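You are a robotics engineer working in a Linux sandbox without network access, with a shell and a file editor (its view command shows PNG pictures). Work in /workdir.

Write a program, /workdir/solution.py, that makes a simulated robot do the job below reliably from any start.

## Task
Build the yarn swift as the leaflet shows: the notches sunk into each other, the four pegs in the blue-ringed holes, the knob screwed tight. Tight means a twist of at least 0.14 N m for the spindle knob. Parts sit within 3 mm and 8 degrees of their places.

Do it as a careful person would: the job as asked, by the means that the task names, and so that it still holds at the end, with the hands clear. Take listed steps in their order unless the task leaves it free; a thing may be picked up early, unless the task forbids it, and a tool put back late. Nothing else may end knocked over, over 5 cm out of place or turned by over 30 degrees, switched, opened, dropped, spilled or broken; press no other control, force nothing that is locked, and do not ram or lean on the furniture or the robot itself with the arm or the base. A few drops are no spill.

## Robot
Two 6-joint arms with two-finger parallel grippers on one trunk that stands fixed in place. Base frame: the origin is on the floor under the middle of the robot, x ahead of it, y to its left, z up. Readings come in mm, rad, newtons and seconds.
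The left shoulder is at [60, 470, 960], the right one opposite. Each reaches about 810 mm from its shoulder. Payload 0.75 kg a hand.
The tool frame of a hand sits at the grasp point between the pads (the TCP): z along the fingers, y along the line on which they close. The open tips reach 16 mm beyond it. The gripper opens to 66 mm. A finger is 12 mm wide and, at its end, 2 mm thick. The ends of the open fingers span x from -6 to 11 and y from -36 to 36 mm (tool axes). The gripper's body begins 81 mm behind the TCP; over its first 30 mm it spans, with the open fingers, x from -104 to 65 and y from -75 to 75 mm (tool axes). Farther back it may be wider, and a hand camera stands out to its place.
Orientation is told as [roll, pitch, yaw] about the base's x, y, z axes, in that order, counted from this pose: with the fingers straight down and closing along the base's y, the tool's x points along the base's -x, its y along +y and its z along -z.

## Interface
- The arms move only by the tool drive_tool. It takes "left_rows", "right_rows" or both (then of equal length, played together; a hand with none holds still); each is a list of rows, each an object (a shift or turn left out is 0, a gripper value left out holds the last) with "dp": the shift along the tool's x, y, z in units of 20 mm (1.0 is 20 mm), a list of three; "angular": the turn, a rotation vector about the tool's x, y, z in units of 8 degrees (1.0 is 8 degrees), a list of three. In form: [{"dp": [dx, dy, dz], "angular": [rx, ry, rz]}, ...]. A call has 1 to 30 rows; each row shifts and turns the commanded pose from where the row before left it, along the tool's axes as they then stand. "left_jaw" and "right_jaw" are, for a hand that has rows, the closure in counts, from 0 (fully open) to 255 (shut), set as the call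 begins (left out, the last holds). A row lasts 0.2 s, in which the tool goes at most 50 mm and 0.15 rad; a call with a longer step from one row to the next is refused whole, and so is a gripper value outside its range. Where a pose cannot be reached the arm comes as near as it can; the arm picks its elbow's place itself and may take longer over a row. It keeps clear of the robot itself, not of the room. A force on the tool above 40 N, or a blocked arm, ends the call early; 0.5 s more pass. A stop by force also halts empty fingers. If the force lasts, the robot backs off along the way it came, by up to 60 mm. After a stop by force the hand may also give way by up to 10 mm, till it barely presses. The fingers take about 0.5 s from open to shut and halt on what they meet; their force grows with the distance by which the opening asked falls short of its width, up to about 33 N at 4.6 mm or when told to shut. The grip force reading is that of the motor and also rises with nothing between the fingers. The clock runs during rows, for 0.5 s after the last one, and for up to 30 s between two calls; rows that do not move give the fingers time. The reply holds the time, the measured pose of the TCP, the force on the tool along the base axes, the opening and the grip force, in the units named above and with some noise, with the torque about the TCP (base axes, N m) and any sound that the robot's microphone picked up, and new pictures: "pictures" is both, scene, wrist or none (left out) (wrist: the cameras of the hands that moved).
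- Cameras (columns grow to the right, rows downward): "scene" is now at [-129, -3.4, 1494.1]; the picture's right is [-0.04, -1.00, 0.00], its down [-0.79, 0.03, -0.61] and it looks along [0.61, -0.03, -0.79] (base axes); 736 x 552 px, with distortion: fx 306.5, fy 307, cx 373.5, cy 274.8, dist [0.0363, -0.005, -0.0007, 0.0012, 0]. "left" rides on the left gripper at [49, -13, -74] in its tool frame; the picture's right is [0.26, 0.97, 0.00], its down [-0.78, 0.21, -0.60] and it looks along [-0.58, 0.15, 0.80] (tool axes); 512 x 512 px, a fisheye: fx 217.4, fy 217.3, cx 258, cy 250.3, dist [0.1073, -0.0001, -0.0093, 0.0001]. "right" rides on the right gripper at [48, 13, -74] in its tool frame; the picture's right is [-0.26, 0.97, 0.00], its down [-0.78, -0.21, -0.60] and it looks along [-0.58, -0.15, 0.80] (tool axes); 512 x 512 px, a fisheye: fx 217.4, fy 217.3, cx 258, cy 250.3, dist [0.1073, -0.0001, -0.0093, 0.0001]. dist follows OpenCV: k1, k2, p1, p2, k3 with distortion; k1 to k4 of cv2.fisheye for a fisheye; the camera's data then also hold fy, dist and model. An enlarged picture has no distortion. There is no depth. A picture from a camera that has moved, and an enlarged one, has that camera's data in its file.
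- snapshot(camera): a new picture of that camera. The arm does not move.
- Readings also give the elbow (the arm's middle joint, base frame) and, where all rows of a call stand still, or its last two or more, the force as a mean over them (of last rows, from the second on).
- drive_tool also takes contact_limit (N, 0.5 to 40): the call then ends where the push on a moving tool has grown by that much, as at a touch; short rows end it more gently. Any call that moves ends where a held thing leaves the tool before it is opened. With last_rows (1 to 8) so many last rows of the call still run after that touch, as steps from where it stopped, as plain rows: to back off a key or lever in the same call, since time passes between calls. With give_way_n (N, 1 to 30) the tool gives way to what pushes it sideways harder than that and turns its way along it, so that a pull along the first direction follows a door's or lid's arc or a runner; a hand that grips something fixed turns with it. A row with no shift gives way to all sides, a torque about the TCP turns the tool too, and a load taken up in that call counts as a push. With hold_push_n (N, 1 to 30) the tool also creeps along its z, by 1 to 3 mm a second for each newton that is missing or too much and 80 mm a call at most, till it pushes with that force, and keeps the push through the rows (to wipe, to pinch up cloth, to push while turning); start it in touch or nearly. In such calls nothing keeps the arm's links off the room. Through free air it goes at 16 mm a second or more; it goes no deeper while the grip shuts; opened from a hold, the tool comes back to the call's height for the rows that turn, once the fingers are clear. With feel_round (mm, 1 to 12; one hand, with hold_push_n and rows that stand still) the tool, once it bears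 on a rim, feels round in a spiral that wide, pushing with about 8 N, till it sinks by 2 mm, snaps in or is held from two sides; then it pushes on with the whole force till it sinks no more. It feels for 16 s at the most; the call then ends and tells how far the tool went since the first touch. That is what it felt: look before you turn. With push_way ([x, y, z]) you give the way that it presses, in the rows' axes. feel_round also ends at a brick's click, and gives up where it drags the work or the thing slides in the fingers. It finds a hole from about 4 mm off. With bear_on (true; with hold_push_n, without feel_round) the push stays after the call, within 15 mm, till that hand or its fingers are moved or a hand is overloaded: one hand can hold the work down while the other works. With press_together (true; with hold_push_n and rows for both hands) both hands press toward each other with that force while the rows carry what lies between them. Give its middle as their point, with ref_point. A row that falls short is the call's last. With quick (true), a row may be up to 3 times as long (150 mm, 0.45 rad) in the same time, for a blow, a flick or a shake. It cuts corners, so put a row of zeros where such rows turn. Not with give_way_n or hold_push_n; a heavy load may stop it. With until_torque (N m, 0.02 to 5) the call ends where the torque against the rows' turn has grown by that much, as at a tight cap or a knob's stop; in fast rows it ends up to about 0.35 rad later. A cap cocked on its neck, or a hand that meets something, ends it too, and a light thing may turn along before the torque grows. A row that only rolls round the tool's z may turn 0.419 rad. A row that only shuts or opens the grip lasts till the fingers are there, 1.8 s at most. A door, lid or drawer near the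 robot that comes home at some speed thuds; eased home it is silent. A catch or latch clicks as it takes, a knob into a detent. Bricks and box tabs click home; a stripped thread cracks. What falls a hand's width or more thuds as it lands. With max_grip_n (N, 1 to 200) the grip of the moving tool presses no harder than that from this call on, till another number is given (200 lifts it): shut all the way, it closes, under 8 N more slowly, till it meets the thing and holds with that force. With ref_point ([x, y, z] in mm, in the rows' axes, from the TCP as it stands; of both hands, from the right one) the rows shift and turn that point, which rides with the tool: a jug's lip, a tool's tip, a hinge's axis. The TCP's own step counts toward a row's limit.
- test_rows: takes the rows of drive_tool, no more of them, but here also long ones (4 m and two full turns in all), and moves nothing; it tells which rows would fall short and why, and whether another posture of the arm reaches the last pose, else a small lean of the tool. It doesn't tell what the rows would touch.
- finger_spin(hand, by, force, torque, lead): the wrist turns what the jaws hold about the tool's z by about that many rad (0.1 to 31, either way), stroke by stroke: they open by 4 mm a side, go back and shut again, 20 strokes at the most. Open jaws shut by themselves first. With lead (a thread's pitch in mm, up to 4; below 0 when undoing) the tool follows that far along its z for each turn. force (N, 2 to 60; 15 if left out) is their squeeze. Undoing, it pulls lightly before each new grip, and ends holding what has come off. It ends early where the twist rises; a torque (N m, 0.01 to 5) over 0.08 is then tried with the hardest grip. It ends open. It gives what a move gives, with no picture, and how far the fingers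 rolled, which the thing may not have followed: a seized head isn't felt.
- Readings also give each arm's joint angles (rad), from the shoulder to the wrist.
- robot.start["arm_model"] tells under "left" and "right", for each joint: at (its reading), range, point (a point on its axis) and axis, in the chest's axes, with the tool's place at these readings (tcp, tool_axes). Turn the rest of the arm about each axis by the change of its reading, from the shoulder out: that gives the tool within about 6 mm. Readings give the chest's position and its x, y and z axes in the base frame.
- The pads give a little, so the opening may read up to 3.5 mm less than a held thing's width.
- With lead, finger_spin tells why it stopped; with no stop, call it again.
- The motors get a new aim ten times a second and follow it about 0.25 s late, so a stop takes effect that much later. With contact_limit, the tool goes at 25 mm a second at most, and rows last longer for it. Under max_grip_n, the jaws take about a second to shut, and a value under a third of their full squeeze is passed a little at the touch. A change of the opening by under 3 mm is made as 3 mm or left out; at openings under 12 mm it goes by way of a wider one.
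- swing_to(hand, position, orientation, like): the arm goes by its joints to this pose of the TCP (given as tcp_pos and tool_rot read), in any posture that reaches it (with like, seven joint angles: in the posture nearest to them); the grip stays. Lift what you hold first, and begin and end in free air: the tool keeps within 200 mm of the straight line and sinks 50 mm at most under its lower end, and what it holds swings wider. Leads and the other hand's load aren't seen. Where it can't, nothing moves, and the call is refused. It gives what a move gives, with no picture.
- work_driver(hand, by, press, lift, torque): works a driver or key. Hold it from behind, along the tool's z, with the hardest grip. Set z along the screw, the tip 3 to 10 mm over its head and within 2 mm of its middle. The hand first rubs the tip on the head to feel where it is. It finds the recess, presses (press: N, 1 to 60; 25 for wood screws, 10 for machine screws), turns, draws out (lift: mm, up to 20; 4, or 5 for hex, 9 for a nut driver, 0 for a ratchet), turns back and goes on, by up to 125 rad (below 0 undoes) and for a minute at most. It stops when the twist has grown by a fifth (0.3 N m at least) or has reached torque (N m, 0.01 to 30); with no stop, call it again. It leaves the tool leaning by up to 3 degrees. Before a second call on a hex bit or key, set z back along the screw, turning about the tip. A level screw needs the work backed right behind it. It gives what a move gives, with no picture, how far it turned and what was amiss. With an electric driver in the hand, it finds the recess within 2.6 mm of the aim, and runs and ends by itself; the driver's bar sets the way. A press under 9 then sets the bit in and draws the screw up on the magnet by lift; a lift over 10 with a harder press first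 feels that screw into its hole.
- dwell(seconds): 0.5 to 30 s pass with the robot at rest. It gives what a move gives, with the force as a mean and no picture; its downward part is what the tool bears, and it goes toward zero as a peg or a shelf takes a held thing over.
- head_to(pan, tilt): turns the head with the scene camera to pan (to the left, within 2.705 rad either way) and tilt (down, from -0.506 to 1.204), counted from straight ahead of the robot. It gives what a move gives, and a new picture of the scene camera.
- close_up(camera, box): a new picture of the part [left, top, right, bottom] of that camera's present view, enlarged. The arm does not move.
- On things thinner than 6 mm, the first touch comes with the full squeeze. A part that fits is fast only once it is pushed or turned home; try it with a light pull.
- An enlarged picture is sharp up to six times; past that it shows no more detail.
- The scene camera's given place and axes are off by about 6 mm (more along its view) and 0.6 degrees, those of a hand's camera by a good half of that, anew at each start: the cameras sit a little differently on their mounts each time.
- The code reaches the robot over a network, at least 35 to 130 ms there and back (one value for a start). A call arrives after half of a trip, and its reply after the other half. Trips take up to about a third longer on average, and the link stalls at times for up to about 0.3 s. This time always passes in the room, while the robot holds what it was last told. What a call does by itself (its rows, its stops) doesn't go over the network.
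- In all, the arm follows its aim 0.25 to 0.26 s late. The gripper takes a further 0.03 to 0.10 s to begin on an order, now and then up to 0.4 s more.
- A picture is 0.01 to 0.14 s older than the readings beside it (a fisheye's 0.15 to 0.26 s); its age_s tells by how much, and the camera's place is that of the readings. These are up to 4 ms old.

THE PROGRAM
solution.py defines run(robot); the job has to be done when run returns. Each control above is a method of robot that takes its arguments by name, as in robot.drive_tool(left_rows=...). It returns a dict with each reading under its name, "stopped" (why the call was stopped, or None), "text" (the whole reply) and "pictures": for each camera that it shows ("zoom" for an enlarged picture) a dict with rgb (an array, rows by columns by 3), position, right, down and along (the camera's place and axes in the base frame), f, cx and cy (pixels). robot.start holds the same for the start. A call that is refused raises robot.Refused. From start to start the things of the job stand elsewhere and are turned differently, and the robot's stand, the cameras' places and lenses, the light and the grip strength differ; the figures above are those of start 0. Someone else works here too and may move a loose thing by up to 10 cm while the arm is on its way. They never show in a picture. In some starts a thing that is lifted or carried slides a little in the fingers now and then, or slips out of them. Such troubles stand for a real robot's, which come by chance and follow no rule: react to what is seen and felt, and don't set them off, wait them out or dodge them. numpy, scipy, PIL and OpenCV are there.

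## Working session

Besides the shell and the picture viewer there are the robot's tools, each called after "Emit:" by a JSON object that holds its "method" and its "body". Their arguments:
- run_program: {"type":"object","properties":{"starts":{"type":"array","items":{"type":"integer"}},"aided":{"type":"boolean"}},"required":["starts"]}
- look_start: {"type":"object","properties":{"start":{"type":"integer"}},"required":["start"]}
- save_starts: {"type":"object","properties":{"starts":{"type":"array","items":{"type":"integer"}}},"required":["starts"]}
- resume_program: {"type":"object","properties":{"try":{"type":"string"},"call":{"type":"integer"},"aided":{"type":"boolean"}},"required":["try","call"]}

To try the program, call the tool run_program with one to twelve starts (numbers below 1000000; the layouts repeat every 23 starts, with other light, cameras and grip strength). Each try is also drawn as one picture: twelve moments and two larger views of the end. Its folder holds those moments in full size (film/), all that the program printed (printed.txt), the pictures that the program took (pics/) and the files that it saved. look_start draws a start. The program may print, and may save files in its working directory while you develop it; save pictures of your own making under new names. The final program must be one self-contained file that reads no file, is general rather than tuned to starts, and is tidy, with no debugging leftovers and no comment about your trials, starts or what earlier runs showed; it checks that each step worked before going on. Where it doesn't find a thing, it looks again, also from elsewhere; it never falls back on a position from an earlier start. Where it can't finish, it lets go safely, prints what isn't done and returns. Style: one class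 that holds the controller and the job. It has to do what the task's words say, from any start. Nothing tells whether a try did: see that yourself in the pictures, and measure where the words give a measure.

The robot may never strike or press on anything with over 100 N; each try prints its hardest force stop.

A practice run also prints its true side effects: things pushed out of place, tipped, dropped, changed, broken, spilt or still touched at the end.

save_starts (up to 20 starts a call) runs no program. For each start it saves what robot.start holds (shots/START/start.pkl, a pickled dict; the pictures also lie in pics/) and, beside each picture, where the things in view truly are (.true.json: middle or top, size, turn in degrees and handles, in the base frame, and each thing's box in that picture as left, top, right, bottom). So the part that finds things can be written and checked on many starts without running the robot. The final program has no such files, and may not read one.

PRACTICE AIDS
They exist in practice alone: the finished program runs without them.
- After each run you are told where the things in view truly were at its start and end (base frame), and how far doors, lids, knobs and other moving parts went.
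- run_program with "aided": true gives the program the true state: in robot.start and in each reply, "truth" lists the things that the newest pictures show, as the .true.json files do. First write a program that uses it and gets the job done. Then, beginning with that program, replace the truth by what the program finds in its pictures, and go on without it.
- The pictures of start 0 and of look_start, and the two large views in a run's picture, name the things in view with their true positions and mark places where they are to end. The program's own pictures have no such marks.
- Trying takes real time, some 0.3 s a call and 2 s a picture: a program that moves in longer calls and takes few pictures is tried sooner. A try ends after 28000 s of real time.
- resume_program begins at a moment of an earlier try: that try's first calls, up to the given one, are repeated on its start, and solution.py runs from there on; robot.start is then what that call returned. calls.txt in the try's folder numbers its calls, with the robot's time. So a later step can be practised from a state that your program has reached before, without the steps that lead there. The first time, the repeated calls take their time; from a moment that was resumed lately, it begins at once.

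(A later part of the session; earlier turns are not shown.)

```bash
cd /workdir && wc -l src/*.py dev/*.py && cat dev/mk.sh && cat src/a_head.py
```

```text
   458 src/a_head.py
   139 src/b_arm.py
    66 src/c_find.py
   142 src/d_plan.py
   638 src/e_job.py
    52 dev/base.py
    10 dev/col.py
    80 dev/exp.py
    23 dev/exp_survey.py
    26 dev/lay.py
     9 dev/mont.py
    25 dev/rect.py
    32 dev/t1.py
    45 dev/t10.py
    31 dev/t11.py
    18 dev/t12.py
    11 dev/t13.py
    10 dev/t14.py
    20 dev/t15.py
    26 dev/t2.py
    11 dev/t3.py
     7 dev/t4.py
    13 dev/t5.py
    20 dev/t6.py
    31 dev/t7.py
    10 dev/t8.py
     8 dev/t9.py
    30 dev/viz.py
    19 dev/x1.py
    24 dev/x2.py
    16 dev/x3.py
    24 dev/x4.py
  2074 total
#!/bin/bash
cd /workdir; cat src/[a-z]_*.py "$@" > solution.py; python -c "import ast;ast.parse(open('solution.py').read())"
"""Builds the yarn swift of the leaflet with two soft arms and three cameras.

Lengths are in mm, angles in rad, poses are 4 x 4 matrices.
"""
import itertools
from types import SimpleNamespace

import cv2
import numpy as np
from scipy.linalg import block_diag
from scipy.spatial.transform import Rotation

DEG = np.pi / 180
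UP = np.array([0.0, 0.0, 1.0])
TOOL_DOWN = np.diag([-1.0, 1.0, -1.0])
JOINTS = [0, 1, 3, 4, 5, 6]
SIDES = {'left': 1, 'right': -1}
TABLE = 740.0

# Look of each material against the table: log red/green, log blue/green, log green.
LOOKS = {
    'table': (0.0, 0.0, 0.0), 'walnut': (0.54, -0.07, -0.35), 'beech': (0.35, -0.12, 0.48),
    'cherry': (0.77, -0.24, -0.05), 'blue': (0.1, 0.55, -0.1), 'nylon': (0.24, 0.16, 0.65),
    'black': (0.24, 0.12, -0.88), 'red': (1.52, -0.03, -1.03), 'peg': (0.42, -0.25, 0.13),
    'block': (0.59, -0.31, -0.14), 'hole': (0.55, -0.2, -1.25), 'head': (0.0, 0.0, 0.0),
    'finger': (0.26, 0.16, -1.1), 'unknown': (0.0, 0.0, 0.0),
}
MATERIAL = {name: number for number, name in enumerate(LOOKS)}
LOOK = np.array(list(LOOKS.values()))


# ---------------------------------------------------------------- rigid motions

def rigid(shift=(0, 0, 0), turn=(0, 0, 0)):
    pose = np.eye(4)
    pose[:3, :3] = cv2.Rodrigues(np.array(turn, float))[0]
    pose[:3, 3] = shift
    return pose


def flat(x, y, z, yaw=0.0):
    return rigid((x, y, z), (0, 0, yaw))


def inverse(pose):
    result = np.eye(4)
    result[:3, :3] = pose[:3, :3].T
    result[:3, 3] = -pose[:3, :3].T @ pose[:3, 3]
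    return result


def carry(pose, points):
    return np.asarray(points, float) @ pose[:3, :3].T + pose[:3, 3]


def turn_of(matrix):
    return Rotation.from_matrix(matrix[:3, :3]).as_rotvec()


def twist_of(pose):
    return np.r_[pose[:3, 3], turn_of(pose)]


def yaw_of(pose):
    return np.arctan2(pose[1, 0], pose[0, 0])


def wrap(angle, period=2 * np.pi):
    return (angle + period / 2) % period - period / 2


def unit(vectors):
    return vectors / (np.linalg.norm(vectors, axis=-1, keepdims=True) + 1e-12)


def moved(pose, shift):
    return rigid(shift) @ pose


def tool_pose(position, heading, lean=0.0):
    """A tool whose camera is on the side opposite to heading; its fingers lean toward heading."""
    pose = flat(*position, heading) @ rigid(turn=(0, -lean, 0))
    pose[:3, :3] = pose[:3, :3] @ TOOL_DOWN
    return pose


# ---------------------------------------------------------------- shapes

def line_samples(start, end, spacing=1.0):
    count = max(1, int(np.linalg.norm(end - start) / spacing))
    points = start + np.outer((np.arange(count) + 0.5) / count, end - start)
    return np.hstack([points, np.tile((end - start) / count, (count, 1))])


def circle_samples(centre, radius, first=(1, 0, 0), second=(0, 1, 0)):
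    count = max(24, int(8 * radius))
    angles = np.arange(count)[:, None] * 2 * np.pi / count
    out = np.cos(angles) * first + np.sin(angles) * second
    along = np.cos(angles) * second - np.sin(angles) * first
    return np.hstack([centre + radius * out, along * radius * 2 * np.pi / count])


def wedge(material, low, high):
    """A convex solid between two level rectangles, each (x0, x1, y0, y1, z)."""
    rings = [np.array([[x0, y0, z], [x1, y0, z], [x1, y1, z], [x0, y1, z]], float)
             for x0, x1, y0, y1, z in (low, high)]
    planes = [[0, 0, -1, -low[4]], [0, 0, 1, high[4]]]
    edges = []
    for k in range(4):
        a, b, c, d = rings[0][k], rings[0][(k + 1) % 4], rings[1][k], rings[1][(k + 1) % 4]
        normal = unit(np.cross(b - a, c - a))
        planes.append([*normal, normal @ a])
        edges += [line_samples(a, b), line_samples(c, d), line_samples(a, c)]
    return SimpleNamespace(kind='wedge', material=MATERIAL[material], planes=np.array(planes, float),
                           edges=np.vstack(edges), corners=np.vstack(rings))


def box(material, x0, x1, y0, y1, z0, z1):
    return wedge(material, (x0, x1, y0, y1, z0), (x0, x1, y0, y1, z1))


def rod(material, radius, z0, z1, top_radius=None):
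    """An upright cylinder, or a cone if its top has another radius."""
    radii = (radius, top_radius or radius)
    slope, widest = (radii[1] - radius) / (z1 - z0), max(radii)
    return SimpleNamespace(kind='rod', material=MATERIAL[material], slope=slope, radius=radius - slope * z0,
                           planes=np.array([[0, 0, -1, -z0], [0, 0, 1, z1]], float),
                           edges=np.vstack([circle_samples((0, 0, z), r) for z, r in zip((z0, z1), radii)]),
                           corners=np.array([[-widest, -widest, z0], [widest, widest, z1]]))


def notched_bar(material, x0, x1, width, height, notch_up):
    half, gap = width / 2, width / 2 + 0.5
    whole, cut = ((0, height / 2), (height / 2, height))[::1 if notch_up else -1]
    return [box(material, x0, x1, -half, half, *whole), box(material, x0, -gap, -half, half, *cut),
            box(material, gap, x1, -half, half, *cut)]


def frame(name, solids=(), discs=(), top=-np.inf, parent=None):
    """A node of the world model. A disc is (material, x, z, radius), painted on a top face."""
    edges = [solid.edges for solid in solids] + [circle_samples((x, 0, z), r) for _, x, z, r in discs]
    corners = np.vstack([solid.corners for solid in solids] or [np.zeros((1, 3))])
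    return SimpleNamespace(name=name, solids=solids, discs=discs, top=top, parent=parent, pose=np.eye(4),
                           edges=np.vstack(edges or [np.zeros((0, 6))]),
                           low=corners.min(0), high=corners.max(0))


def lineage(node):
    return [] if node is None else [node] + lineage(node.parent)


def world(node):
    return np.eye(4) if node is None else world(node.parent) @ node.pose


def attach(node, parent):
    node.pose, node.parent = inverse(world(parent)) @ world(node), parent


RING_RADIUS = 110.0
POST_RADIUS = 182.0
SPINDLE_TOP = 90.0
BLOCK_PITCH = 43.0


def kit():
    """The parts, each with its origin in the middle of its underside, on its own axis."""
    def arm_discs(material, middle):
        discs = [('hole', 0, middle, 4.4)]
        for side in (1, -1):
            discs += [('blue', side * RING_RADIUS, 18, 10.4), (material, side * RING_RADIUS, 18, 5.6)]
            discs += [('hole', side * x, 18, 4.9) for x in (75, RING_RADIUS, 145)]
        return discs

    def stick(material, length):
        return [rod(material, 2.9, 0, 2.5, 4.6), rod(material, 4.6, 2.5, 16), rod(material, 7, 16, length)]

    spindle = [rod('unknown', 4, 10, 78), rod('unknown', 3.2, 78, SPINDLE_TOP)]
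    parts = [
        frame('long foot', notched_bar('walnut', -120, 200, 36, 20, True) + spindle,
              [('hole', POST_RADIUS, 20, 4.9)], 20),
        frame('short foot', notched_bar('walnut', -120, 120, 36, 20, False), [('hole', 0, 20, 4.4)], 20),
        frame('spacer', [rod('walnut', 17, 1, 29), rod('walnut', 16, 0, 30)], [('hole', 0, 30, 5.3)], 29),
        frame('lower arm', notched_bar('beech', -160, 160, 30, 18, True), arm_discs('beech', 9), 18),
        frame('upper arm', notched_bar('cherry', -160, 160, 30, 18, False), arm_discs('cherry', 18), 18),
        frame('washer', [rod('nylon', 16, 0, 10)], [('hole', 0, 10, 4.4)]),
        frame('knob', [rod('black', 15, 0, 14), rod('black', 14.3, 14, 19.5)]),
        frame('block', [box('block', -105, 105, -30, 30, 0, 24)], top=24),
        frame('post', stick('red', 101) + [rod('head', 7, 101, 106, 5), box('unknown', -9.5, 9.5, -1.5, 1.5, 106, 125)]),
    ]
    head = [rod('head', 6.3, 94, 98.8, 8.5), rod('head', 8.5, 98.8, 104), rod('head', 8.5, 104, 109, 5)]
    parts += [frame(f'peg {k}', stick('peg', 94) + head) for k in range(1, 5)]
    return {part.name: part for part in parts}


def finger(side, hand):
    """One finger in tool axes, with its inner face at y = 0."""
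    def level(x0, x1, inner, outer, z):
        return (x0, x1, *sorted((side * inner, side * outer)), z)

    middle = level(-12.7, 13.6, 2.9, 15.3, -14)
    return frame('finger', [wedge('finger', middle, level(-2.3, 8.1, 0.1, 0.4, 16.2)),
                            wedge('unknown', level(-36, 26, 6, 42, -81), middle),
                            wedge('unknown', level(5, 24, 10, 36, -81), level(5, 23, 10, 35, -38))], parent=hand)


# ---------------------------------------------------------------- rays and pictures

def enter_solid(solid, origin, rays):
    """How far along each ray the solid begins (inf on a miss)."""
    slope = rays @ solid.planes[:, :3].T
    slope[np.abs(slope) < 1e-9] = 1e-9
    cut = (solid.planes[:, 3] - solid.planes[:, :3] @ origin) / slope
    near, far = np.where(slope < 0, cut, 0).max(1), np.where(slope > 0, cut, np.inf).min(1)
    if solid.kind == 'rod':
        radius, widening = solid.radius + solid.slope * origin[2], solid.slope * rays[:, 2]
        a, b = (rays[:, :2] ** 2).sum(1) - widening ** 2 + 1e-12, rays[:, :2] @ origin[:2] - radius * widening
        square = b * b - a * (origin[:2] @ origin[:2] - radius ** 2)
        first, last = ((sign * np.sqrt(np.maximum(square, 0)) - b) / a for sign in (-1, 1))
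        near = np.where(square > 0, np.where((a > 0) | (widening > 0), np.maximum(near, first), near), np.inf)
        far = np.where((a > 0) | (widening < 0), np.minimum(far, last), far)
    return np.where((near < far) & (near > 0), near, np.inf)


def trace(bodies, origin, rays):
    """Distance, material and body number of the first thing on each ray; -1 is the table."""
    depth = np.where(rays[:, 2] < -0.05, (TABLE - 0.5 - origin[2]) / np.minimum(rays[:, 2], -0.05), 1e5)
    material = np.where(depth < 1e5, MATERIAL['table'], MATERIAL['unknown'])
    owner = np.full(len(rays), -1)
    depth = depth + 1e5
    for number, body in enumerate(bodies):
        back = inverse(world(body))
        start, ways = carry(back, origin), rays @ back[:3, :3].T + 1e-12
        a, b = (body.low - start) / ways, (body.high - start) / ways
        rows = np.flatnonzero(np.minimum(a, b).max(1) <= np.maximum(a, b).min(1))
        if not len(rows):
            continue
        for solid in body.solids:
            near = enter_solid(solid, start, ways[rows])
            first = near < depth[rows]
            depth[rows[first]], material[rows[first]], owner[rows[first]] = near[first], solid.material, number
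        rows = rows[owner[rows] == number]
        hits = start + ways[rows] * depth[rows, None]
        for paint, x, z, radius in body.discs:
            inside = (np.abs(hits[:, 2] - z) < 0.01) & (np.hypot(hits[:, 0] - x, hits[:, 1]) < radius)
            material[rows[inside]] = MATERIAL[paint]
    return depth, material, owner


def outline_samples(body, eye):
    """Points and steps along every line that can bound the body, seen from eye (body axes)."""
    samples = [body.edges]
    for solid in body.solids:
        cosine = (solid.radius + solid.slope * eye[2]) / np.hypot(*eye[:2]) if solid.kind == 'rod' else 1
        if abs(cosine) < 1:
            for angle in np.arctan2(eye[1], eye[0]) + np.arccos(cosine) * np.array([1, -1]):
                out = np.array([np.cos(angle), np.sin(angle), 0])
                samples.append(line_samples(*((solid.radius + solid.slope * z) * out + z * UP for z in solid.corners[:, 2])))
    return np.vstack(samples)


def project(picture, points):
    """Pixels of points given in the camera's axes, and whether they are in the picture."""
    x, y, z = points[..., 0], points[..., 1], points[..., 2]
    if picture.get('model') == 'fisheye':
        off = np.hypot(x, y) + 1e-9
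        angle = np.arctan2(off, z)
        scale = angle * np.polyval(np.r_[picture['dist'][::-1], 1], angle ** 2) / off
        u, v, seen = x * scale, y * scale, angle < 62 * DEG
    else:
        seen = z > 1
        u, v = x / np.maximum(z, 1), y / np.maximum(z, 1)
        if picture.get('model') == 'radial':
            k1, k2, p1, p2, k3 = picture['dist']
            square = np.minimum(u * u + v * v, 4)
            scale = 1 + square * (k1 + square * (k2 + square * k3))
            u, v = (u * scale + 2 * p1 * u * v + p2 * (square + 2 * u * u),
                    v * scale + p1 * (square + 2 * v * v) + 2 * p2 * u * v)
    u, v = picture['f'] * u + picture['cx'], picture.get('fy', picture['f']) * v + picture['cy']
    height, width = picture['rgb'].shape[:2]
    return np.stack([u, v], -1), seen & (u > 3) & (u < width - 4) & (v > 3) & (v < height - 4)


def given_pose(picture):
    pose = np.eye(4)
    axes = np.array([picture['right'], picture['down'], picture['along']], float).T
    pose[:3, :3], pose[:3, 3] = Rotation.from_matrix(axes).as_matrix(), picture['position']
    return pose


def sample(image, pixels):
    grid = np.asarray(pixels, np.float32).reshape(-1, 2)
    padded = np.resize(grid, ((len(grid) // 1024 + 1) * 1024, 2)).reshape(-1, 1024, 2)
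    values = cv2.remap(image, padded, None, cv2.INTER_LINEAR, borderMode=cv2.BORDER_REPLICATE)
    return values.reshape(padded.size // 2, -1)[:len(grid)].reshape(*np.shape(pixels)[:-1], *image.shape[2:])


def table_colour(rgb):
    pixels = rgb[::3, ::3].reshape(-1, 3).astype(float)
    green = (pixels[:, 1] > 1.1 * pixels[:, 0] + 4) & (pixels[:, 1] > 1.02 * pixels[:, 2])
    return np.median(pixels[green], 0) if green.mean() > 0.02 else np.array([85.0, 120.0, 100.0])


def looks_of(balanced):
    logs = np.log(balanced + 0.08) - np.log(1.08)
    return np.stack([logs[..., 0] - logs[..., 1], logs[..., 2] - logs[..., 1], logs[..., 1]], -1)


def develop(picture, camera):
    """Ties a picture to its camera's node and balances its colours on the table."""
    balanced = (picture['rgb'] / table_colour(picture['rgb'])).astype(np.float32)
    return dict(picture, camera=camera, balanced=balanced)


def expected_edges(picture, bodies, spacing=4.0, narrow=0.0):
    """The borders between materials that the model expects in a picture.

    A border's probe picks out its change of look; a head's border has none, as any change will do.
    Left out are the lower borders of side faces under narrow pixels wide: their upper borders outshine them."""
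    eye_pose = world(picture['camera'])
    eye, back = eye_pose[:3, 3], inverse(eye_pose)
    found = []
    for number, body in enumerate(bodies):
        pose = world(body)
        local = outline_samples(body, carry(inverse(pose), eye))
        points, steps = carry(pose, local[:, :3]), local[:, 3:] @ pose[:3, :3].T
        pixels, seen = project(picture, carry(back, points))
        length = np.linalg.norm(project(picture, carry(back, points + steps))[0] - pixels, axis=1)
        keep = seen & (np.diff(np.cumsum(length * seen) // spacing, prepend=0) > 0)
        found.append(np.column_stack([local[keep, :3], points[keep], steps[keep], np.full(keep.sum(), number)]))
    found = np.vstack(found)
    points, owner = found[:, 3:6], found[:, 9].astype(int)
    distance = np.linalg.norm(points - eye, axis=1)
    across = unit(np.cross(found[:, 6:9], points - eye)) * 0.05
    rays = unit(np.vstack([points - across, points + across]) - eye)
    depth, material, hit = (v.reshape(2, -1) for v in trace(bodies, eye, rays))
    blind = (material == MATERIAL['head']).any(0)
    keep = (material[0] != material[1]) & np.where(blind, hit[0] != hit[1], (material != MATERIAL['unknown']).all(0))
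    keep &= ((hit == owner) & (np.abs(depth - distance) < 1.5)).any(0) & (depth > distance - 1.5).all(0)
    pixels = project(picture, carry(back, points[keep]))[0]
    along = unit(project(picture, carry(back, (points + 0.1 * found[:, 6:9])[keep]))[0] - pixels)
    normal = along[:, ::-1] * (1, -1)
    beside = project(picture, carry(back, (points + across)[keep]))[0] - pixels
    normal *= np.sign((normal * beside).sum(1))[:, None]
    before, after = material[:, keep]
    contrast = LOOK[after] - LOOK[before]
    weighted = contrast * (1, 0.7, 0.2)
    size = (weighted * contrast).sum(1)
    probe = weighted / np.maximum(size, 1e-6)[:, None]
    for shaded, sign in ((after, -1), (before, 1)):
        probe[shaded == MATERIAL['hole']] = (0, 0, sign)
    probe[blind[keep]] = 0
    above = found[keep, :3]
    above[:, 2] = np.maximum(above[:, 2], np.array([body.top for body in bodies])[owner[keep]])
    above = placed(SimpleNamespace(local=above, owner=owner[keep]), bodies)
    side = np.abs(((project(picture, carry(back, above))[0] - pixels) * normal).sum(1))
    useful = ((size > 0.03) | blind[keep]) & ((side < 0.7) | (side > narrow))
    return SimpleNamespace(local=found[keep, :3][useful], owner=owner[keep][useful], pixels=pixels[useful],
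                           normal=normal[useful], probe=probe[useful])


def measure_edges(picture, edges, reach):
    """For each expected border: how far along its normal it lies in the picture, and how clear it is."""
    steps = np.arange(-reach - 3, reach + 3.1, 0.5)
    along = edges.normal[:, None, ::-1] * (1, -1)
    line = edges.pixels[:, None] + steps[:, None] * edges.normal[:, None]
    colour = sum(sample(picture['balanced'], line + k * along) for k in (-1, 0, 1)) / 3
    look = looks_of(colour)
    change = look[:, 9:-3] - look[:, 3:-9]
    rise = np.where(edges.probe.any(1)[:, None], (change * edges.probe[:, None]).sum(2),
                    np.linalg.norm(change * (2, 2, 1), axis=2))
    best = (rise * np.exp(-0.5 * (steps[6:-6] / (1.2 * reach)) ** 2)).argmax(1)
    rows = np.arange(len(best))[:, None]
    window = colour[rows, best[:, None] + np.arange(13)]
    change = window[:, 10] - window[:, 2]
    share = (window * change[:, None]).sum(2)
    slope = np.maximum(np.diff(share, axis=1)[:, 2:10], 0) ** 2 + 1e-12
    fine = (slope * np.arange(-1.75, 1.8, 0.5)).sum(1) / slope.sum(1)
    return steps[6 + best] + fine, rise[rows[:, 0], best]


def placed(edges, bodies):
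    poses = np.array([world(body) for body in bodies])[edges.owner]
    return np.einsum('nij,nj->ni', poses[:, :3, :3], edges.local) + poses[:, :3, 3]


def fit(pictures, bodies, free, reaches=(8, 4, 2), priors=None):
    """Moves the nodes in free, [(node, covariance in its own axes)], till the model matches the pictures.

    Returns per body how many borders were expected and how many were found where they belong,
    and the covariance of the nodes' poses."""
    root = block_diag(*(np.linalg.cholesky(doubt + 1e-14 * np.eye(6)) for _, doubt in free))
    priors = priors or [node.pose.copy() for node, _ in free]
    for reach in reaches:
        views = []
        for picture in pictures:
            edges = expected_edges(picture, bodies, narrow=reach + 6)
            offset, clarity = measure_edges(picture, edges, reach)
            views.append((picture, edges, offset, clarity > 0.2))
        for scale in (reach, reach / 2, max(reach / 4, 0.6), max(reach / 4, 0.6)):
            matrix = np.eye(len(root))
            vector = -np.linalg.solve(root, np.concatenate([twist_of(inverse(prior) @ node.pose)
                                                            for prior, (node, _) in zip(priors, free)]))
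            counts = np.zeros((len(bodies), 2))
            for picture, edges, offset, clear in views:
                points, back = placed(edges, bodies), inverse(world(picture['camera']))
                shifted = points + np.vstack([np.zeros(3), 0.01 * np.eye(3)])[:, None]
                across = ((project(picture, carry(back, shifted))[0] - edges.pixels) * edges.normal).sum(2)
                miss, gradient = offset - across[0], (across[1:] - across[0]).T / 0.01
                columns = []
                for node, _ in free:
                    follows = np.array([any(node is n for n in lineage(body)) for body in bodies], float)
                    follows -= any(node is n for n in lineage(picture['camera']))
                    pose = world(node)
                    turned = gradient @ pose[:3, :3] * follows[edges.owner, None]
                    columns += [turned, np.cross(carry(inverse(pose), points), turned)]
                jacobian = np.hstack(columns) @ root
                weight = clear / (1 + (miss / scale) ** 2) ** 2 / scale ** 2 * 0.36
                matrix += jacobian.T @ (jacobian * weight[:, None])
                vector += jacobian.T @ (weight * miss)
                np.add.at(counts, edges.owner, np.column_stack([np.ones(len(miss)), clear & (np.abs(miss) < 1.3)]))
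            step = root @ np.linalg.solve(matrix, vector)
            for (node, _), change in zip(free, step.reshape(-1, 6)):
                node.pose = node.pose @ rigid(change[:3], change[3:])
    tally = {body.name: count for body, count in zip(bodies, counts)}
    return tally, root @ np.linalg.solve(matrix, root.T)


def search(picture, bodies, node, poses, width=3.0):
    """Gives the node that pose, of those offered, under which the picture's borders match best."""
    edges = expected_edges(picture, bodies, 7.0)
    points, start = placed(edges, bodies), world(node)
    is_camera = any(node is n for n in lineage(picture['camera']))
    follows = np.array([any(node is n for n in lineage(body)) != is_camera for body in bodies])[edges.owner]
    if not follows.any():
        return 0.0
    points, normal, probe = points[follows], edges.normal[follows] * width, edges.probe[follows]
    changes = world(node.parent) @ np.array(poses) @ inverse(start)
    changes = inverse(world(picture['camera'])) @ (np.linalg.inv(changes) if is_camera else changes)
    look = cv2.GaussianBlur(looks_of(picture['balanced']).astype(np.float32), (0, 0), width / 2)
    scores = []
    for batch in np.array_split(changes, len(changes) * len(points) // 200000 + 1):
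        pixels, seen = project(picture, np.einsum('kij,nj->kni', batch[:, :3, :3], points) + batch[:, None, :3, 3])
        rise = ((sample(look, pixels + normal) - sample(look, pixels - normal)) * probe).sum(2)
        scores.append((np.clip(rise, -0.6, 0.6) * seen).mean(1))
    scores = np.concatenate(scores)
    node.pose = np.array(poses[scores.argmax()])
    return scores.max() / 0.6


def doubt_of(across, height, tilt, yaw):
    return np.diag(np.array([across, across, height, tilt, tilt, yaw], float) ** 2)


def spread(pose, *ranges):
    """Poses around this one, on a grid of (reach, step) for each of its own six coordinates."""
    axes = [np.arange(-round(r[0] / r[1]), round(r[0] / r[1]) + 1) * r[1] if r else [0] for r in ranges]
    return [pose @ rigid(change[:3], change[3:]) for change in itertools.product(*axes)]
```

```bash
cd /workdir && cat src/b_arm.py src/c_find.py src/d_plan.py
```

```text
# ---------------------------------------------------------------- arms

JOINT_AXES = np.eye(3)[[2, 1, 1, 0, 1, 0]]
FLANGE = rigid(turn=(0, np.pi / 2, 0))

# How far each joint trails its command: its droop and its friction, and how both grow with its load.
LAGS = np.array([[0, 0, 2, 0], [-10, -43, 13, 13], [-9, 0, 7, 0], [0, 0, 2.5, 0], [0, 0, 2.5, 0], [0, 0, 2, 0]]) / 1000
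LAG_SIGMAS = np.array([[4, 0, 1, 0], [8, 15, 4, 4], [8, 0, 3, 0], [4, 5, 2, 0], [4, 5, 1.5, 0], [4, 0, 1.5, 0]]) / 1000

# How far the arm may differ from its readings: joint zeros, joint sag, base, tool, and a local rest.
ERROR_SIGMAS = np.array([[0.025, 0.025, 0.025, 0.035, 0.035, 0.08], [0.02] * 6, [12, 12, 3, 0.005, 0.005, 0.005],
                         [1, 1, 1, 0.006, 0.006, 0.006], [0.8, 0.8, 0.8, 0.003, 0.003, 0.003]])


def read_pose(reply, side):
    pose = rigid(reply[side + '_tcp_pos'])
    pose[:3, :3] = Rotation.from_euler('xyz', reply[side + '_tool_rot']).as_matrix() @ TOOL_DOWN
    return pose


def chain(arm, joints):
    """The tool's pose, the joints' axes and the joints' places at these angles."""
    pose, axes, points = rigid(arm.shoulder), [], []
    for axis, angle, length in zip(JOINT_AXES, joints, arm.lengths):
        axes.append(pose[:3, :3] @ axis)
        points.append(pose[:3, 3].copy())
        pose = pose @ rigid(turn=axis * angle)
        pose[:3, 3] += length * pose[:3, 0]
    return pose @ FLANGE, np.array(axes), np.array(points)


def solve(arm, poses):
    """The joint angles, elbow up, for one tool pose or many."""
    _, upper, fore, _, _, hand = arm.lengths
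    x, y, z = np.moveaxis(poses[..., :3, 3] - hand * poses[..., :3, 2] - arm.shoulder, -1, 0)
    swing = np.arctan2(y, x)
    bend = np.arccos(np.clip((x * x + y * y + z * z - upper ** 2 - fore ** 2) / (2 * upper * fore), -1, 1))
    lift = -np.arctan2(z, np.hypot(x, y)) - np.arctan2(fore * np.sin(bend), upper + fore * np.cos(bend))
    forearm = Rotation.from_euler('ZY', np.stack([swing, lift + bend], -1)).as_matrix()
    rest = np.swapaxes(forearm, -1, -2) @ poses[..., :3, :3] @ FLANGE[:3, :3].T
    return np.stack([swing, lift, bend, np.arctan2(rest[..., 1, 0], -rest[..., 2, 0]),
                     np.arccos(np.clip(rest[..., 0, 0], -1, 1)), np.arctan2(rest[..., 0, 1], rest[..., 0, 2])], -1)


def make_arm(start, side):
    model, chest = start['arm_model'][side], np.array(start['chest position'])
    points, tcp = np.array(model['point'])[JOINTS] + chest, np.array(model['tcp']) + chest
    upper, fore, hand = np.linalg.norm(np.diff([points[1], points[2], points[4], tcp], axis=0), axis=1)
    arm = SimpleNamespace(side=side, shoulder=points[1], lengths=(0, upper, fore, 0, 0, hand))
    arm.joints = solve(arm, read_pose(start, side))
    sense = np.sign((chain(arm, arm.joints)[1] * np.array(model['axis'])[JOINTS]).sum(1))
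    travel = (np.array(model['range'])[JOINTS].T - np.array(model['at'])[JOINTS]) * sense
    arm.lowest, arm.highest = np.sort(arm.joints + travel, axis=0)
    arm.lowest[[2, 4]] = 0.2
    arm.command = arm.joints
    arm.lags, arm.lag_doubt = LAGS.copy(), np.eye(4) * LAG_SIGMAS[:, None] ** 2
    arm.errors, arm.doubt, arm.seen_at = np.zeros((5, 6)), np.diag(ERROR_SIGMAS.ravel() ** 2), arm.joints
    arm.hand = frame(side, [box('unknown', -110, 24, -90, 90, -140, -78)])
    arm.hand.pose = read_pose(start, side)
    arm.camera = frame('camera', parent=arm.hand)
    arm.mount = inverse(arm.hand.pose) @ given_pose(start['pictures'][side])
    arm.camera.pose = arm.mount.copy()
    arm.fingers = [finger(sign, arm.hand) for sign in (1, -1)]
    arm.gap, arm.held, arm.hold = start[side + '_finger_gap'], None, None
    return arm


def error_terms(arm, joints):
    """At these readings: each joint's error, each joint's load, the base's error, the tool's error,
    and the share of the last picture's local rest that still holds."""
    zero, sag, base, tool, local = arm.errors
    pose, axes, points = chain(arm, joints)
    load = -np.cross(axes, carry(pose, (0, 0, -150)) - points)[:, 2] / 500
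    share = np.exp(-np.sum((joints - arm.seen_at) ** 2) / 0.5)
    tip = tool + share * local
    return (zero + sag * load, load, rigid(arm.shoulder + base[:3], base[3:]) @ rigid(-arm.shoulder),
            rigid(tip[:3], tip[3:]), share)


def true_pose(arm, joints):
    offset, _, base, tip, _ = error_terms(arm, joints)
    return base @ chain(arm, joints + offset)[0] @ tip


def readings_for(arm, goal):
    """The joint readings at which the tool truly has this pose."""
    joints = solve(arm, goal)
    for _ in range(3):
        offset, _, base, tip, _ = error_terms(arm, joints)
        joints = solve(arm, inverse(base) @ goal @ inverse(tip)) - offset
    return joints


def error_slopes(arm):
    """How the tool's pose, in its own axes, follows each of the arm's errors."""
    offset, load, *_ = error_terms(arm, arm.joints)
    pose, axes, points = chain(arm, arm.joints + offset)
    by_joint = np.vstack([np.cross(axes, pose[:3, 3] - points).T, axes.T])
    by_base = np.eye(6)
    by_base[:3, 3:] = np.cross(np.eye(3), pose[:3, 3] - arm.shoulder).T
    to_tool = np.kron(np.eye(2), pose[:3, :3].T)
    return np.hstack([to_tool @ np.hstack([by_joint, by_joint * load, by_base]), np.eye(6), np.eye(6)])


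def lag_terms(arm, joints, way):
    load = error_terms(arm, joints)[1] - (0, 0.7, 0.55, 0, 0, 0)
    return np.column_stack([np.ones(6), load, way * np.ones(6), way * load])


def command_for(arm, joints, way):
    """The command under which the joints come to rest at these readings, each moving the given way."""
    return joints + (lag_terms(arm, joints, way) * arm.lags).sum(1)


def learn_lags(arm, before, way):
    """Takes in how far the joints have stayed behind their command after a move through free air."""
    terms, travelled = lag_terms(arm, arm.joints, way), np.abs(arm.joints - before)
    missed = arm.command - arm.joints - (terms * arm.lags).sum(1)
    arm.lag_doubt[:, 0, 0] += (0.0008 + 0.003 * min(travelled.max(), 1)) ** 2
    cross = np.einsum('jab,jb->ja', arm.lag_doubt, terms)
    gain = cross / ((cross * terms).sum(1) + (0.002 + 0.003 * min(travelled.max(), 1)) ** 2)[:, None]
    gain *= ((way * missed > 0) | ((way != 0) & (travelled > 0.0015)))[:, None]
    arm.lags = arm.lags + gain * missed[:, None]
    arm.lag_doubt -= gain[:, :, None] * cross[:, None]


def rows_through(poses):
    steps = [twist_of(inverse(a) @ b) for a, b in zip(poses, poses[1:])]
    return [{'dp': (step[:3] / 20).round(6).tolist(), 'angular': (step[3:] / (8 * DEG)).round(6).tolist()}
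            for step in steps]


def between(start, end, step, turn=0.1):
    """Poses along the straight way, without its start."""
    shift, rotation = end[:3, 3] - start[:3, 3], turn_of(inverse(start) @ end)
    count = int(max(np.linalg.norm(shift) / step, np.linalg.norm(rotation) / turn)) + 1
    return [rigid(shift * k / count) @ start @ rigid(turn=rotation * k / count) for k in range(1, count + 1)]


# ---------------------------------------------------------------- finding things

CELL = 2.0
GRID = np.stack(np.meshgrid(np.arange(120, 820, CELL), np.arange(-820, 820, CELL), [0.0], indexing='ij'), -1)[:, :, 0]


def stitch(tiles, focal=1000.0):
    """One pinhole picture out of enlargements that share a camera."""
    corners = np.array([(np.array([[0, 0], tile['rgb'].shape[1::-1]]) - (tile['cx'], tile['cy'])) / tile['f']
                        for tile in tiles]) * focal
    low, high = corners[:, 0].min(0), corners[:, 1].max(0)
    size = tuple(int(v) for v in high - low)
    rgb = np.zeros((*size[::-1], 3), np.uint8)
    for tile, (corner, _) in zip(tiles, corners):
        warp = np.column_stack([np.eye(2) * focal / tile['f'], corner - low])
        cv2.warpAffine(tile['rgb'], warp, size, rgb, cv2.INTER_CUBIC, cv2.BORDER_TRANSPARENT)
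    return dict(tiles[0], rgb=rgb, f=focal, fy=focal, cx=-low[0], cy=-low[1])


def plan_view(picture, height):
    """The picture laid on a level plane: the look of each cell, and which cells show the table."""
    pixels, seen = project(picture, carry(inverse(world(picture['camera'])), GRID + height * UP))
    colour = sample(picture['balanced'], pixels)
    look = looks_of(colour)
    green = seen & (np.hypot(look[..., 0], look[..., 1]) < 0.14) & (look[..., 2] > -1.0)
    weights = cv2.resize(np.dstack([colour, seen]).astype(np.float32) * green[..., None], None, fx=0.125, fy=0.125,
                         interpolation=cv2.INTER_AREA)
    weights = cv2.resize(cv2.GaussianBlur(weights, (0, 0), 4), seen.shape[::-1]) + 1e-3
    return looks_of(colour * weights[..., 3:] / weights[..., :3]), seen, green


def likeness(look, material):
    """How far each look may be that material rather than the table, from 0 to 1."""
    def distance(name):
        return (((look - LOOKS[name]) / (0.17, 0.15, 0.5)) ** 2).sum(-1)

    return np.exp(-distance(material) / 6) * (distance(material) < distance('table') + 1)


def largest(mask):
    count, labels, stats, _ = cv2.connectedComponentsWithStats(mask.astype(np.uint8), connectivity=4)
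    return labels == 1 + stats[1:, cv2.CC_STAT_AREA].argmax() if count > 1 else mask


def patches(chance, length, width, count):
    """The places and yaws at which a rectangle best covers a patch of the map."""
    chance = cv2.resize(chance.astype(np.float32), None, fx=0.5, fy=0.5, interpolation=cv2.INTER_AREA)
    reach = int(length / 4 / CELL) + 4
    x, y = np.mgrid[-reach:reach + 1, -reach:reach + 1] * 2 * CELL
    yaws = np.linspace(0, np.pi, 1 if length < 1.3 * width else 48, endpoint=False)
    scores = []
    for yaw in yaws:
        outside = np.maximum(np.abs(x * np.cos(yaw) + y * np.sin(yaw)) - length / 2,
                             np.abs(y * np.cos(yaw) - x * np.sin(yaw)) - width / 2)
        inner, ring = outside < -2, (outside > 4) & (outside < 12)
        scores.append(cv2.filter2D(chance, -1, inner / inner.sum() - ring / ring.sum(), borderType=cv2.BORDER_CONSTANT))
    best, yaws = np.max(scores, 0), yaws[np.argmax(scores, 0)]
    found = []
    for _ in range(count):
        row, column = np.unravel_index(best.argmax(), best.shape)
        if best[row, column] > 0.12:
            found.append((best[row, column], flat(*GRID[2 * row, 2 * column, :2] + CELL / 2, 0, yaws[row, column])))
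        cv2.circle(best, (int(column), int(row)), max(reach // 2, 6), 0, -1)
    return found


# ---------------------------------------------------------------- room to move

PINCH = np.array([1.0, 0.0, 8.0])
FULL_GAP = 66.0
FINGER_BALLS = np.array([(x, y, z, radius) for xs, y, z, radius in (
    ((0.5, 5.5), 1.0, 13.5, 2.5), ((-2, 7), 2.5, 6, 3.5), ((-3, 6), 5, -2, 5), ((-4, 6), 7.5, -12, 7.5),
    ((-6, 8), 13, -27, 12), ((-9, 9), 20, -46, 16), ((-12, 8), 22, -68, 18)) for x in xs])
HAND_BALLS = np.array([(x, y, -99, 19) for x in (-15, 15) for y in (-58, -29, 0, 29, 58)] + [
    (47, -10, -90, 21), (47, 10, -90, 21), (-78, -12, -106, 27), (-78, 12, -106, 27), (-50, 0, -122, 32),
    (0, 0, -140, 45), (0, 0, -200, 45)], float)


def finger_balls(gap):
    balls = FINGER_BALLS + (0, gap / 2, 0, 0)
    return np.vstack([balls, balls * (1, -1, 1, 1)])


def part_balls(part):
    """Balls (x, y, z, radius) that roughly fill a part, in its own axes."""
    balls = []
    for solid in part.solids:
        low, high = solid.corners.min(0), solid.corners.max(0)
        radius = max((high - low).min() / 2, 4.0)
        counts = np.ceil((high - low) / (2.5 * radius)).astype(int)
        steps = [np.linspace(a + radius, b - radius, n) if n > 1 else [(a + b) / 2] for a, b, n in zip(low, high, counts)]
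        balls += [(*point, radius) for point in itertools.product(*steps)]
    return np.array(balls)


def spread_balls(poses, balls):
    """The balls as each of these poses carries them."""
    centres = np.einsum('kij,nj->kni', poses[:, :3, :3], balls[:, :3]) + poses[:, None, :3, 3]
    return np.dstack([centres, np.broadcast_to(balls[:, 3], centres.shape[:2])])


def arm_balls(arm, poses):
    """The hand without its fingers, and the forearm, at each of these tool poses."""
    swing, lift = solve(arm, poses).T[:2]
    way = np.column_stack([np.cos(swing) * np.cos(lift), np.sin(swing) * np.cos(lift), -np.sin(lift)])
    hand = spread_balls(poses, HAND_BALLS)
    elbow = np.column_stack([arm.shoulder + arm.lengths[1] * way, np.full(len(poses), 40.0)])
    share = np.array([0.2, 0.4, 0.6, 0.8, 1.0])[:, None]
    return np.hstack([hand, hand[:, -1:] * (1 - share) + elbow[:, None] * share])


def room(balls, bodies, enough=30.0):
    """For each set of balls, the least distance to any of the bodies, up to enough."""
    least = np.full(balls.shape[:2], enough)
    for body in bodies:
        local = carry(inverse(world(body)), balls[..., :3])
        reach = balls[..., 3:] + enough
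        near = ((local > body.low - reach) & (local < body.high + reach)).all(-1)
        for solid in body.solids if near.any() else ():
            low, high = solid.corners.min(0), solid.corners.max(0)
            beyond = np.abs(local[near] - (low + high) / 2) - (high - low) / 2
            if solid.kind != 'wedge':
                beyond = np.column_stack([np.hypot(*local[near].T[:2]) - high[0], beyond[:, 2]])
            distance = np.linalg.norm(np.maximum(beyond, 0), axis=1) + np.minimum(beyond.max(1), 0)
            least[near] = np.minimum(least[near], distance - balls[near][:, 3])
    return least.min(1)


def strain(arm, poses):
    """How awkward each tool pose is for the arm; inf where it is out of reach."""
    joints = solve(arm, poses) - arm.errors[0]
    margin = np.minimum(joints - arm.lowest, arm.highest - joints)
    cost = 12 * np.maximum(0.85 - joints[..., 2], 0) ** 2 + 3 * np.maximum(0.55 - margin[..., 5], 0)
    cost += 3 * np.maximum(0.7 - joints[..., 4], 0) + 0.3 * np.maximum(np.abs(joints[..., 3]) - 0.7, 0)
    return np.where((margin > (0.1, 0.04, 0.17, 0.2, 0.15, 0.2)).all(-1), cost, np.inf)


def crowding(distance, wanted):
    return np.where(distance > 0, 3 * np.maximum(1 - distance / wanted, 0) ** 2, np.inf)


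def grip_at(point, heading, lean):
    return tool_pose(point, heading, lean) @ rigid(-PINCH)


def is_bar(part):
    return part.name.endswith(('foot', 'arm'))


def is_stick(part):
    return part.name.startswith(('peg', 'post'))


def width_of(part):
    return 14.0 if is_stick(part) else part.high[1] - part.low[1]


def grips_of(part, to_mount):
    """The ways to hold a part: tool poses in its axes, and how much each is to be avoided."""
    headings = np.arange(24) * 15 * DEG
    if is_bar(part):
        balance = 34 if part.name == 'long foot' else 0
        height = 14 if to_mount and part.name in ('short foot', 'upper arm') else 11
        ways = [((balance + x, 0, height), heading, lean, (x / 30) ** 2)
                for x in ((0,) if to_mount else (-75, -50, -25, 0, 25, 50, 75, 100, -100))
                for heading in (0, np.pi) for lean in (-25, -12, 0, 12, 24, 35, 45)]
    elif is_stick(part):
        ways = [((0, 0, 50), heading, lean, (lean < 20) * 1.0) for heading in headings for lean in (0, 12, 24, 34, 44)]
    elif to_mount and part.name == 'knob':
        ways = [((-PINCH[0] * np.cos(heading), -PINCH[0] * np.sin(heading), 12), heading, 0, 0) for heading in headings]
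    else:
        height = {'spacer': 20, 'washer': 9.7, 'knob': 12}[part.name]
        ways = [((0, 0, height), heading, lean, 0) for heading in headings for lean in (-25, 0, 12, 24, 36)]
    return (np.array([grip_at(point, heading, lean * DEG) for point, heading, lean, _ in ways]),
            np.array([cost + (lean / 35) ** 2 for _, _, lean, cost in ways]))


def turns_of(part):
    """The turns about its own axis that leave a part looking the same."""
    count = 1 if part.name == 'long foot' else 2 if is_bar(part) or part.name == 'post' else 24
    return np.array([flat(0, 0, 0, 2 * np.pi * k / count) for k in range(count)])


def bar_balls(x0, x1, radius, z, yaw=0.0):
    along = np.linspace(x0 + radius, x1 - radius, int((x1 - x0) / 22))
    return np.column_stack([along * np.cos(yaw), along * np.sin(yaw), 0 * along + z, 0 * along + radius])


def flats(xs, ys, yaws):
    return np.array([flat(x, y, TABLE, yaw) for x in xs for y in ys for yaw in yaws])


# What the swift takes up, in the long foot's axes: its feet, and its arms with the pegs.
FEET = np.vstack([bar_balls(-120, 200, 19, 10), bar_balls(-120, 120, 19, 10, np.pi / 2)])
CROWN = np.vstack([bar_balls(-160, 160, 16, 59, yaw) for yaw in (np.pi / 4, -np.pi / 4)])
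SHADE = CROWN * (1, 1, 0.2, 1)

# The steps of the leaflet: what each part sits on, where, and how far above its seat it first meets it.
SEATS = {
    'short foot': ('long foot', flat(0, 0, 0, np.pi / 2), 80), 'spacer': ('long foot', flat(0, 0, 20), 70),
    'lower arm': ('long foot', flat(0, 0, 50, np.pi / 4), 40), 'upper arm': ('lower arm', flat(0, 0, 0, np.pi / 2), 31),
    'washer': ('long foot', flat(0, 0, 68), 22), 'knob': ('long foot', flat(0, 0, 78), 12),
    'peg 1': ('lower arm', flat(RING_RADIUS, 0, 2), 16), 'peg 2': ('lower arm', flat(-RING_RADIUS, 0, 2), 16),
    'peg 3': ('upper arm', flat(RING_RADIUS, 0, 2), 16), 'peg 4': ('upper arm', flat(-RING_RADIUS, 0, 2), 16),
    'post': ('long foot', flat(POST_RADIUS, 0, 4), 16),
}
```

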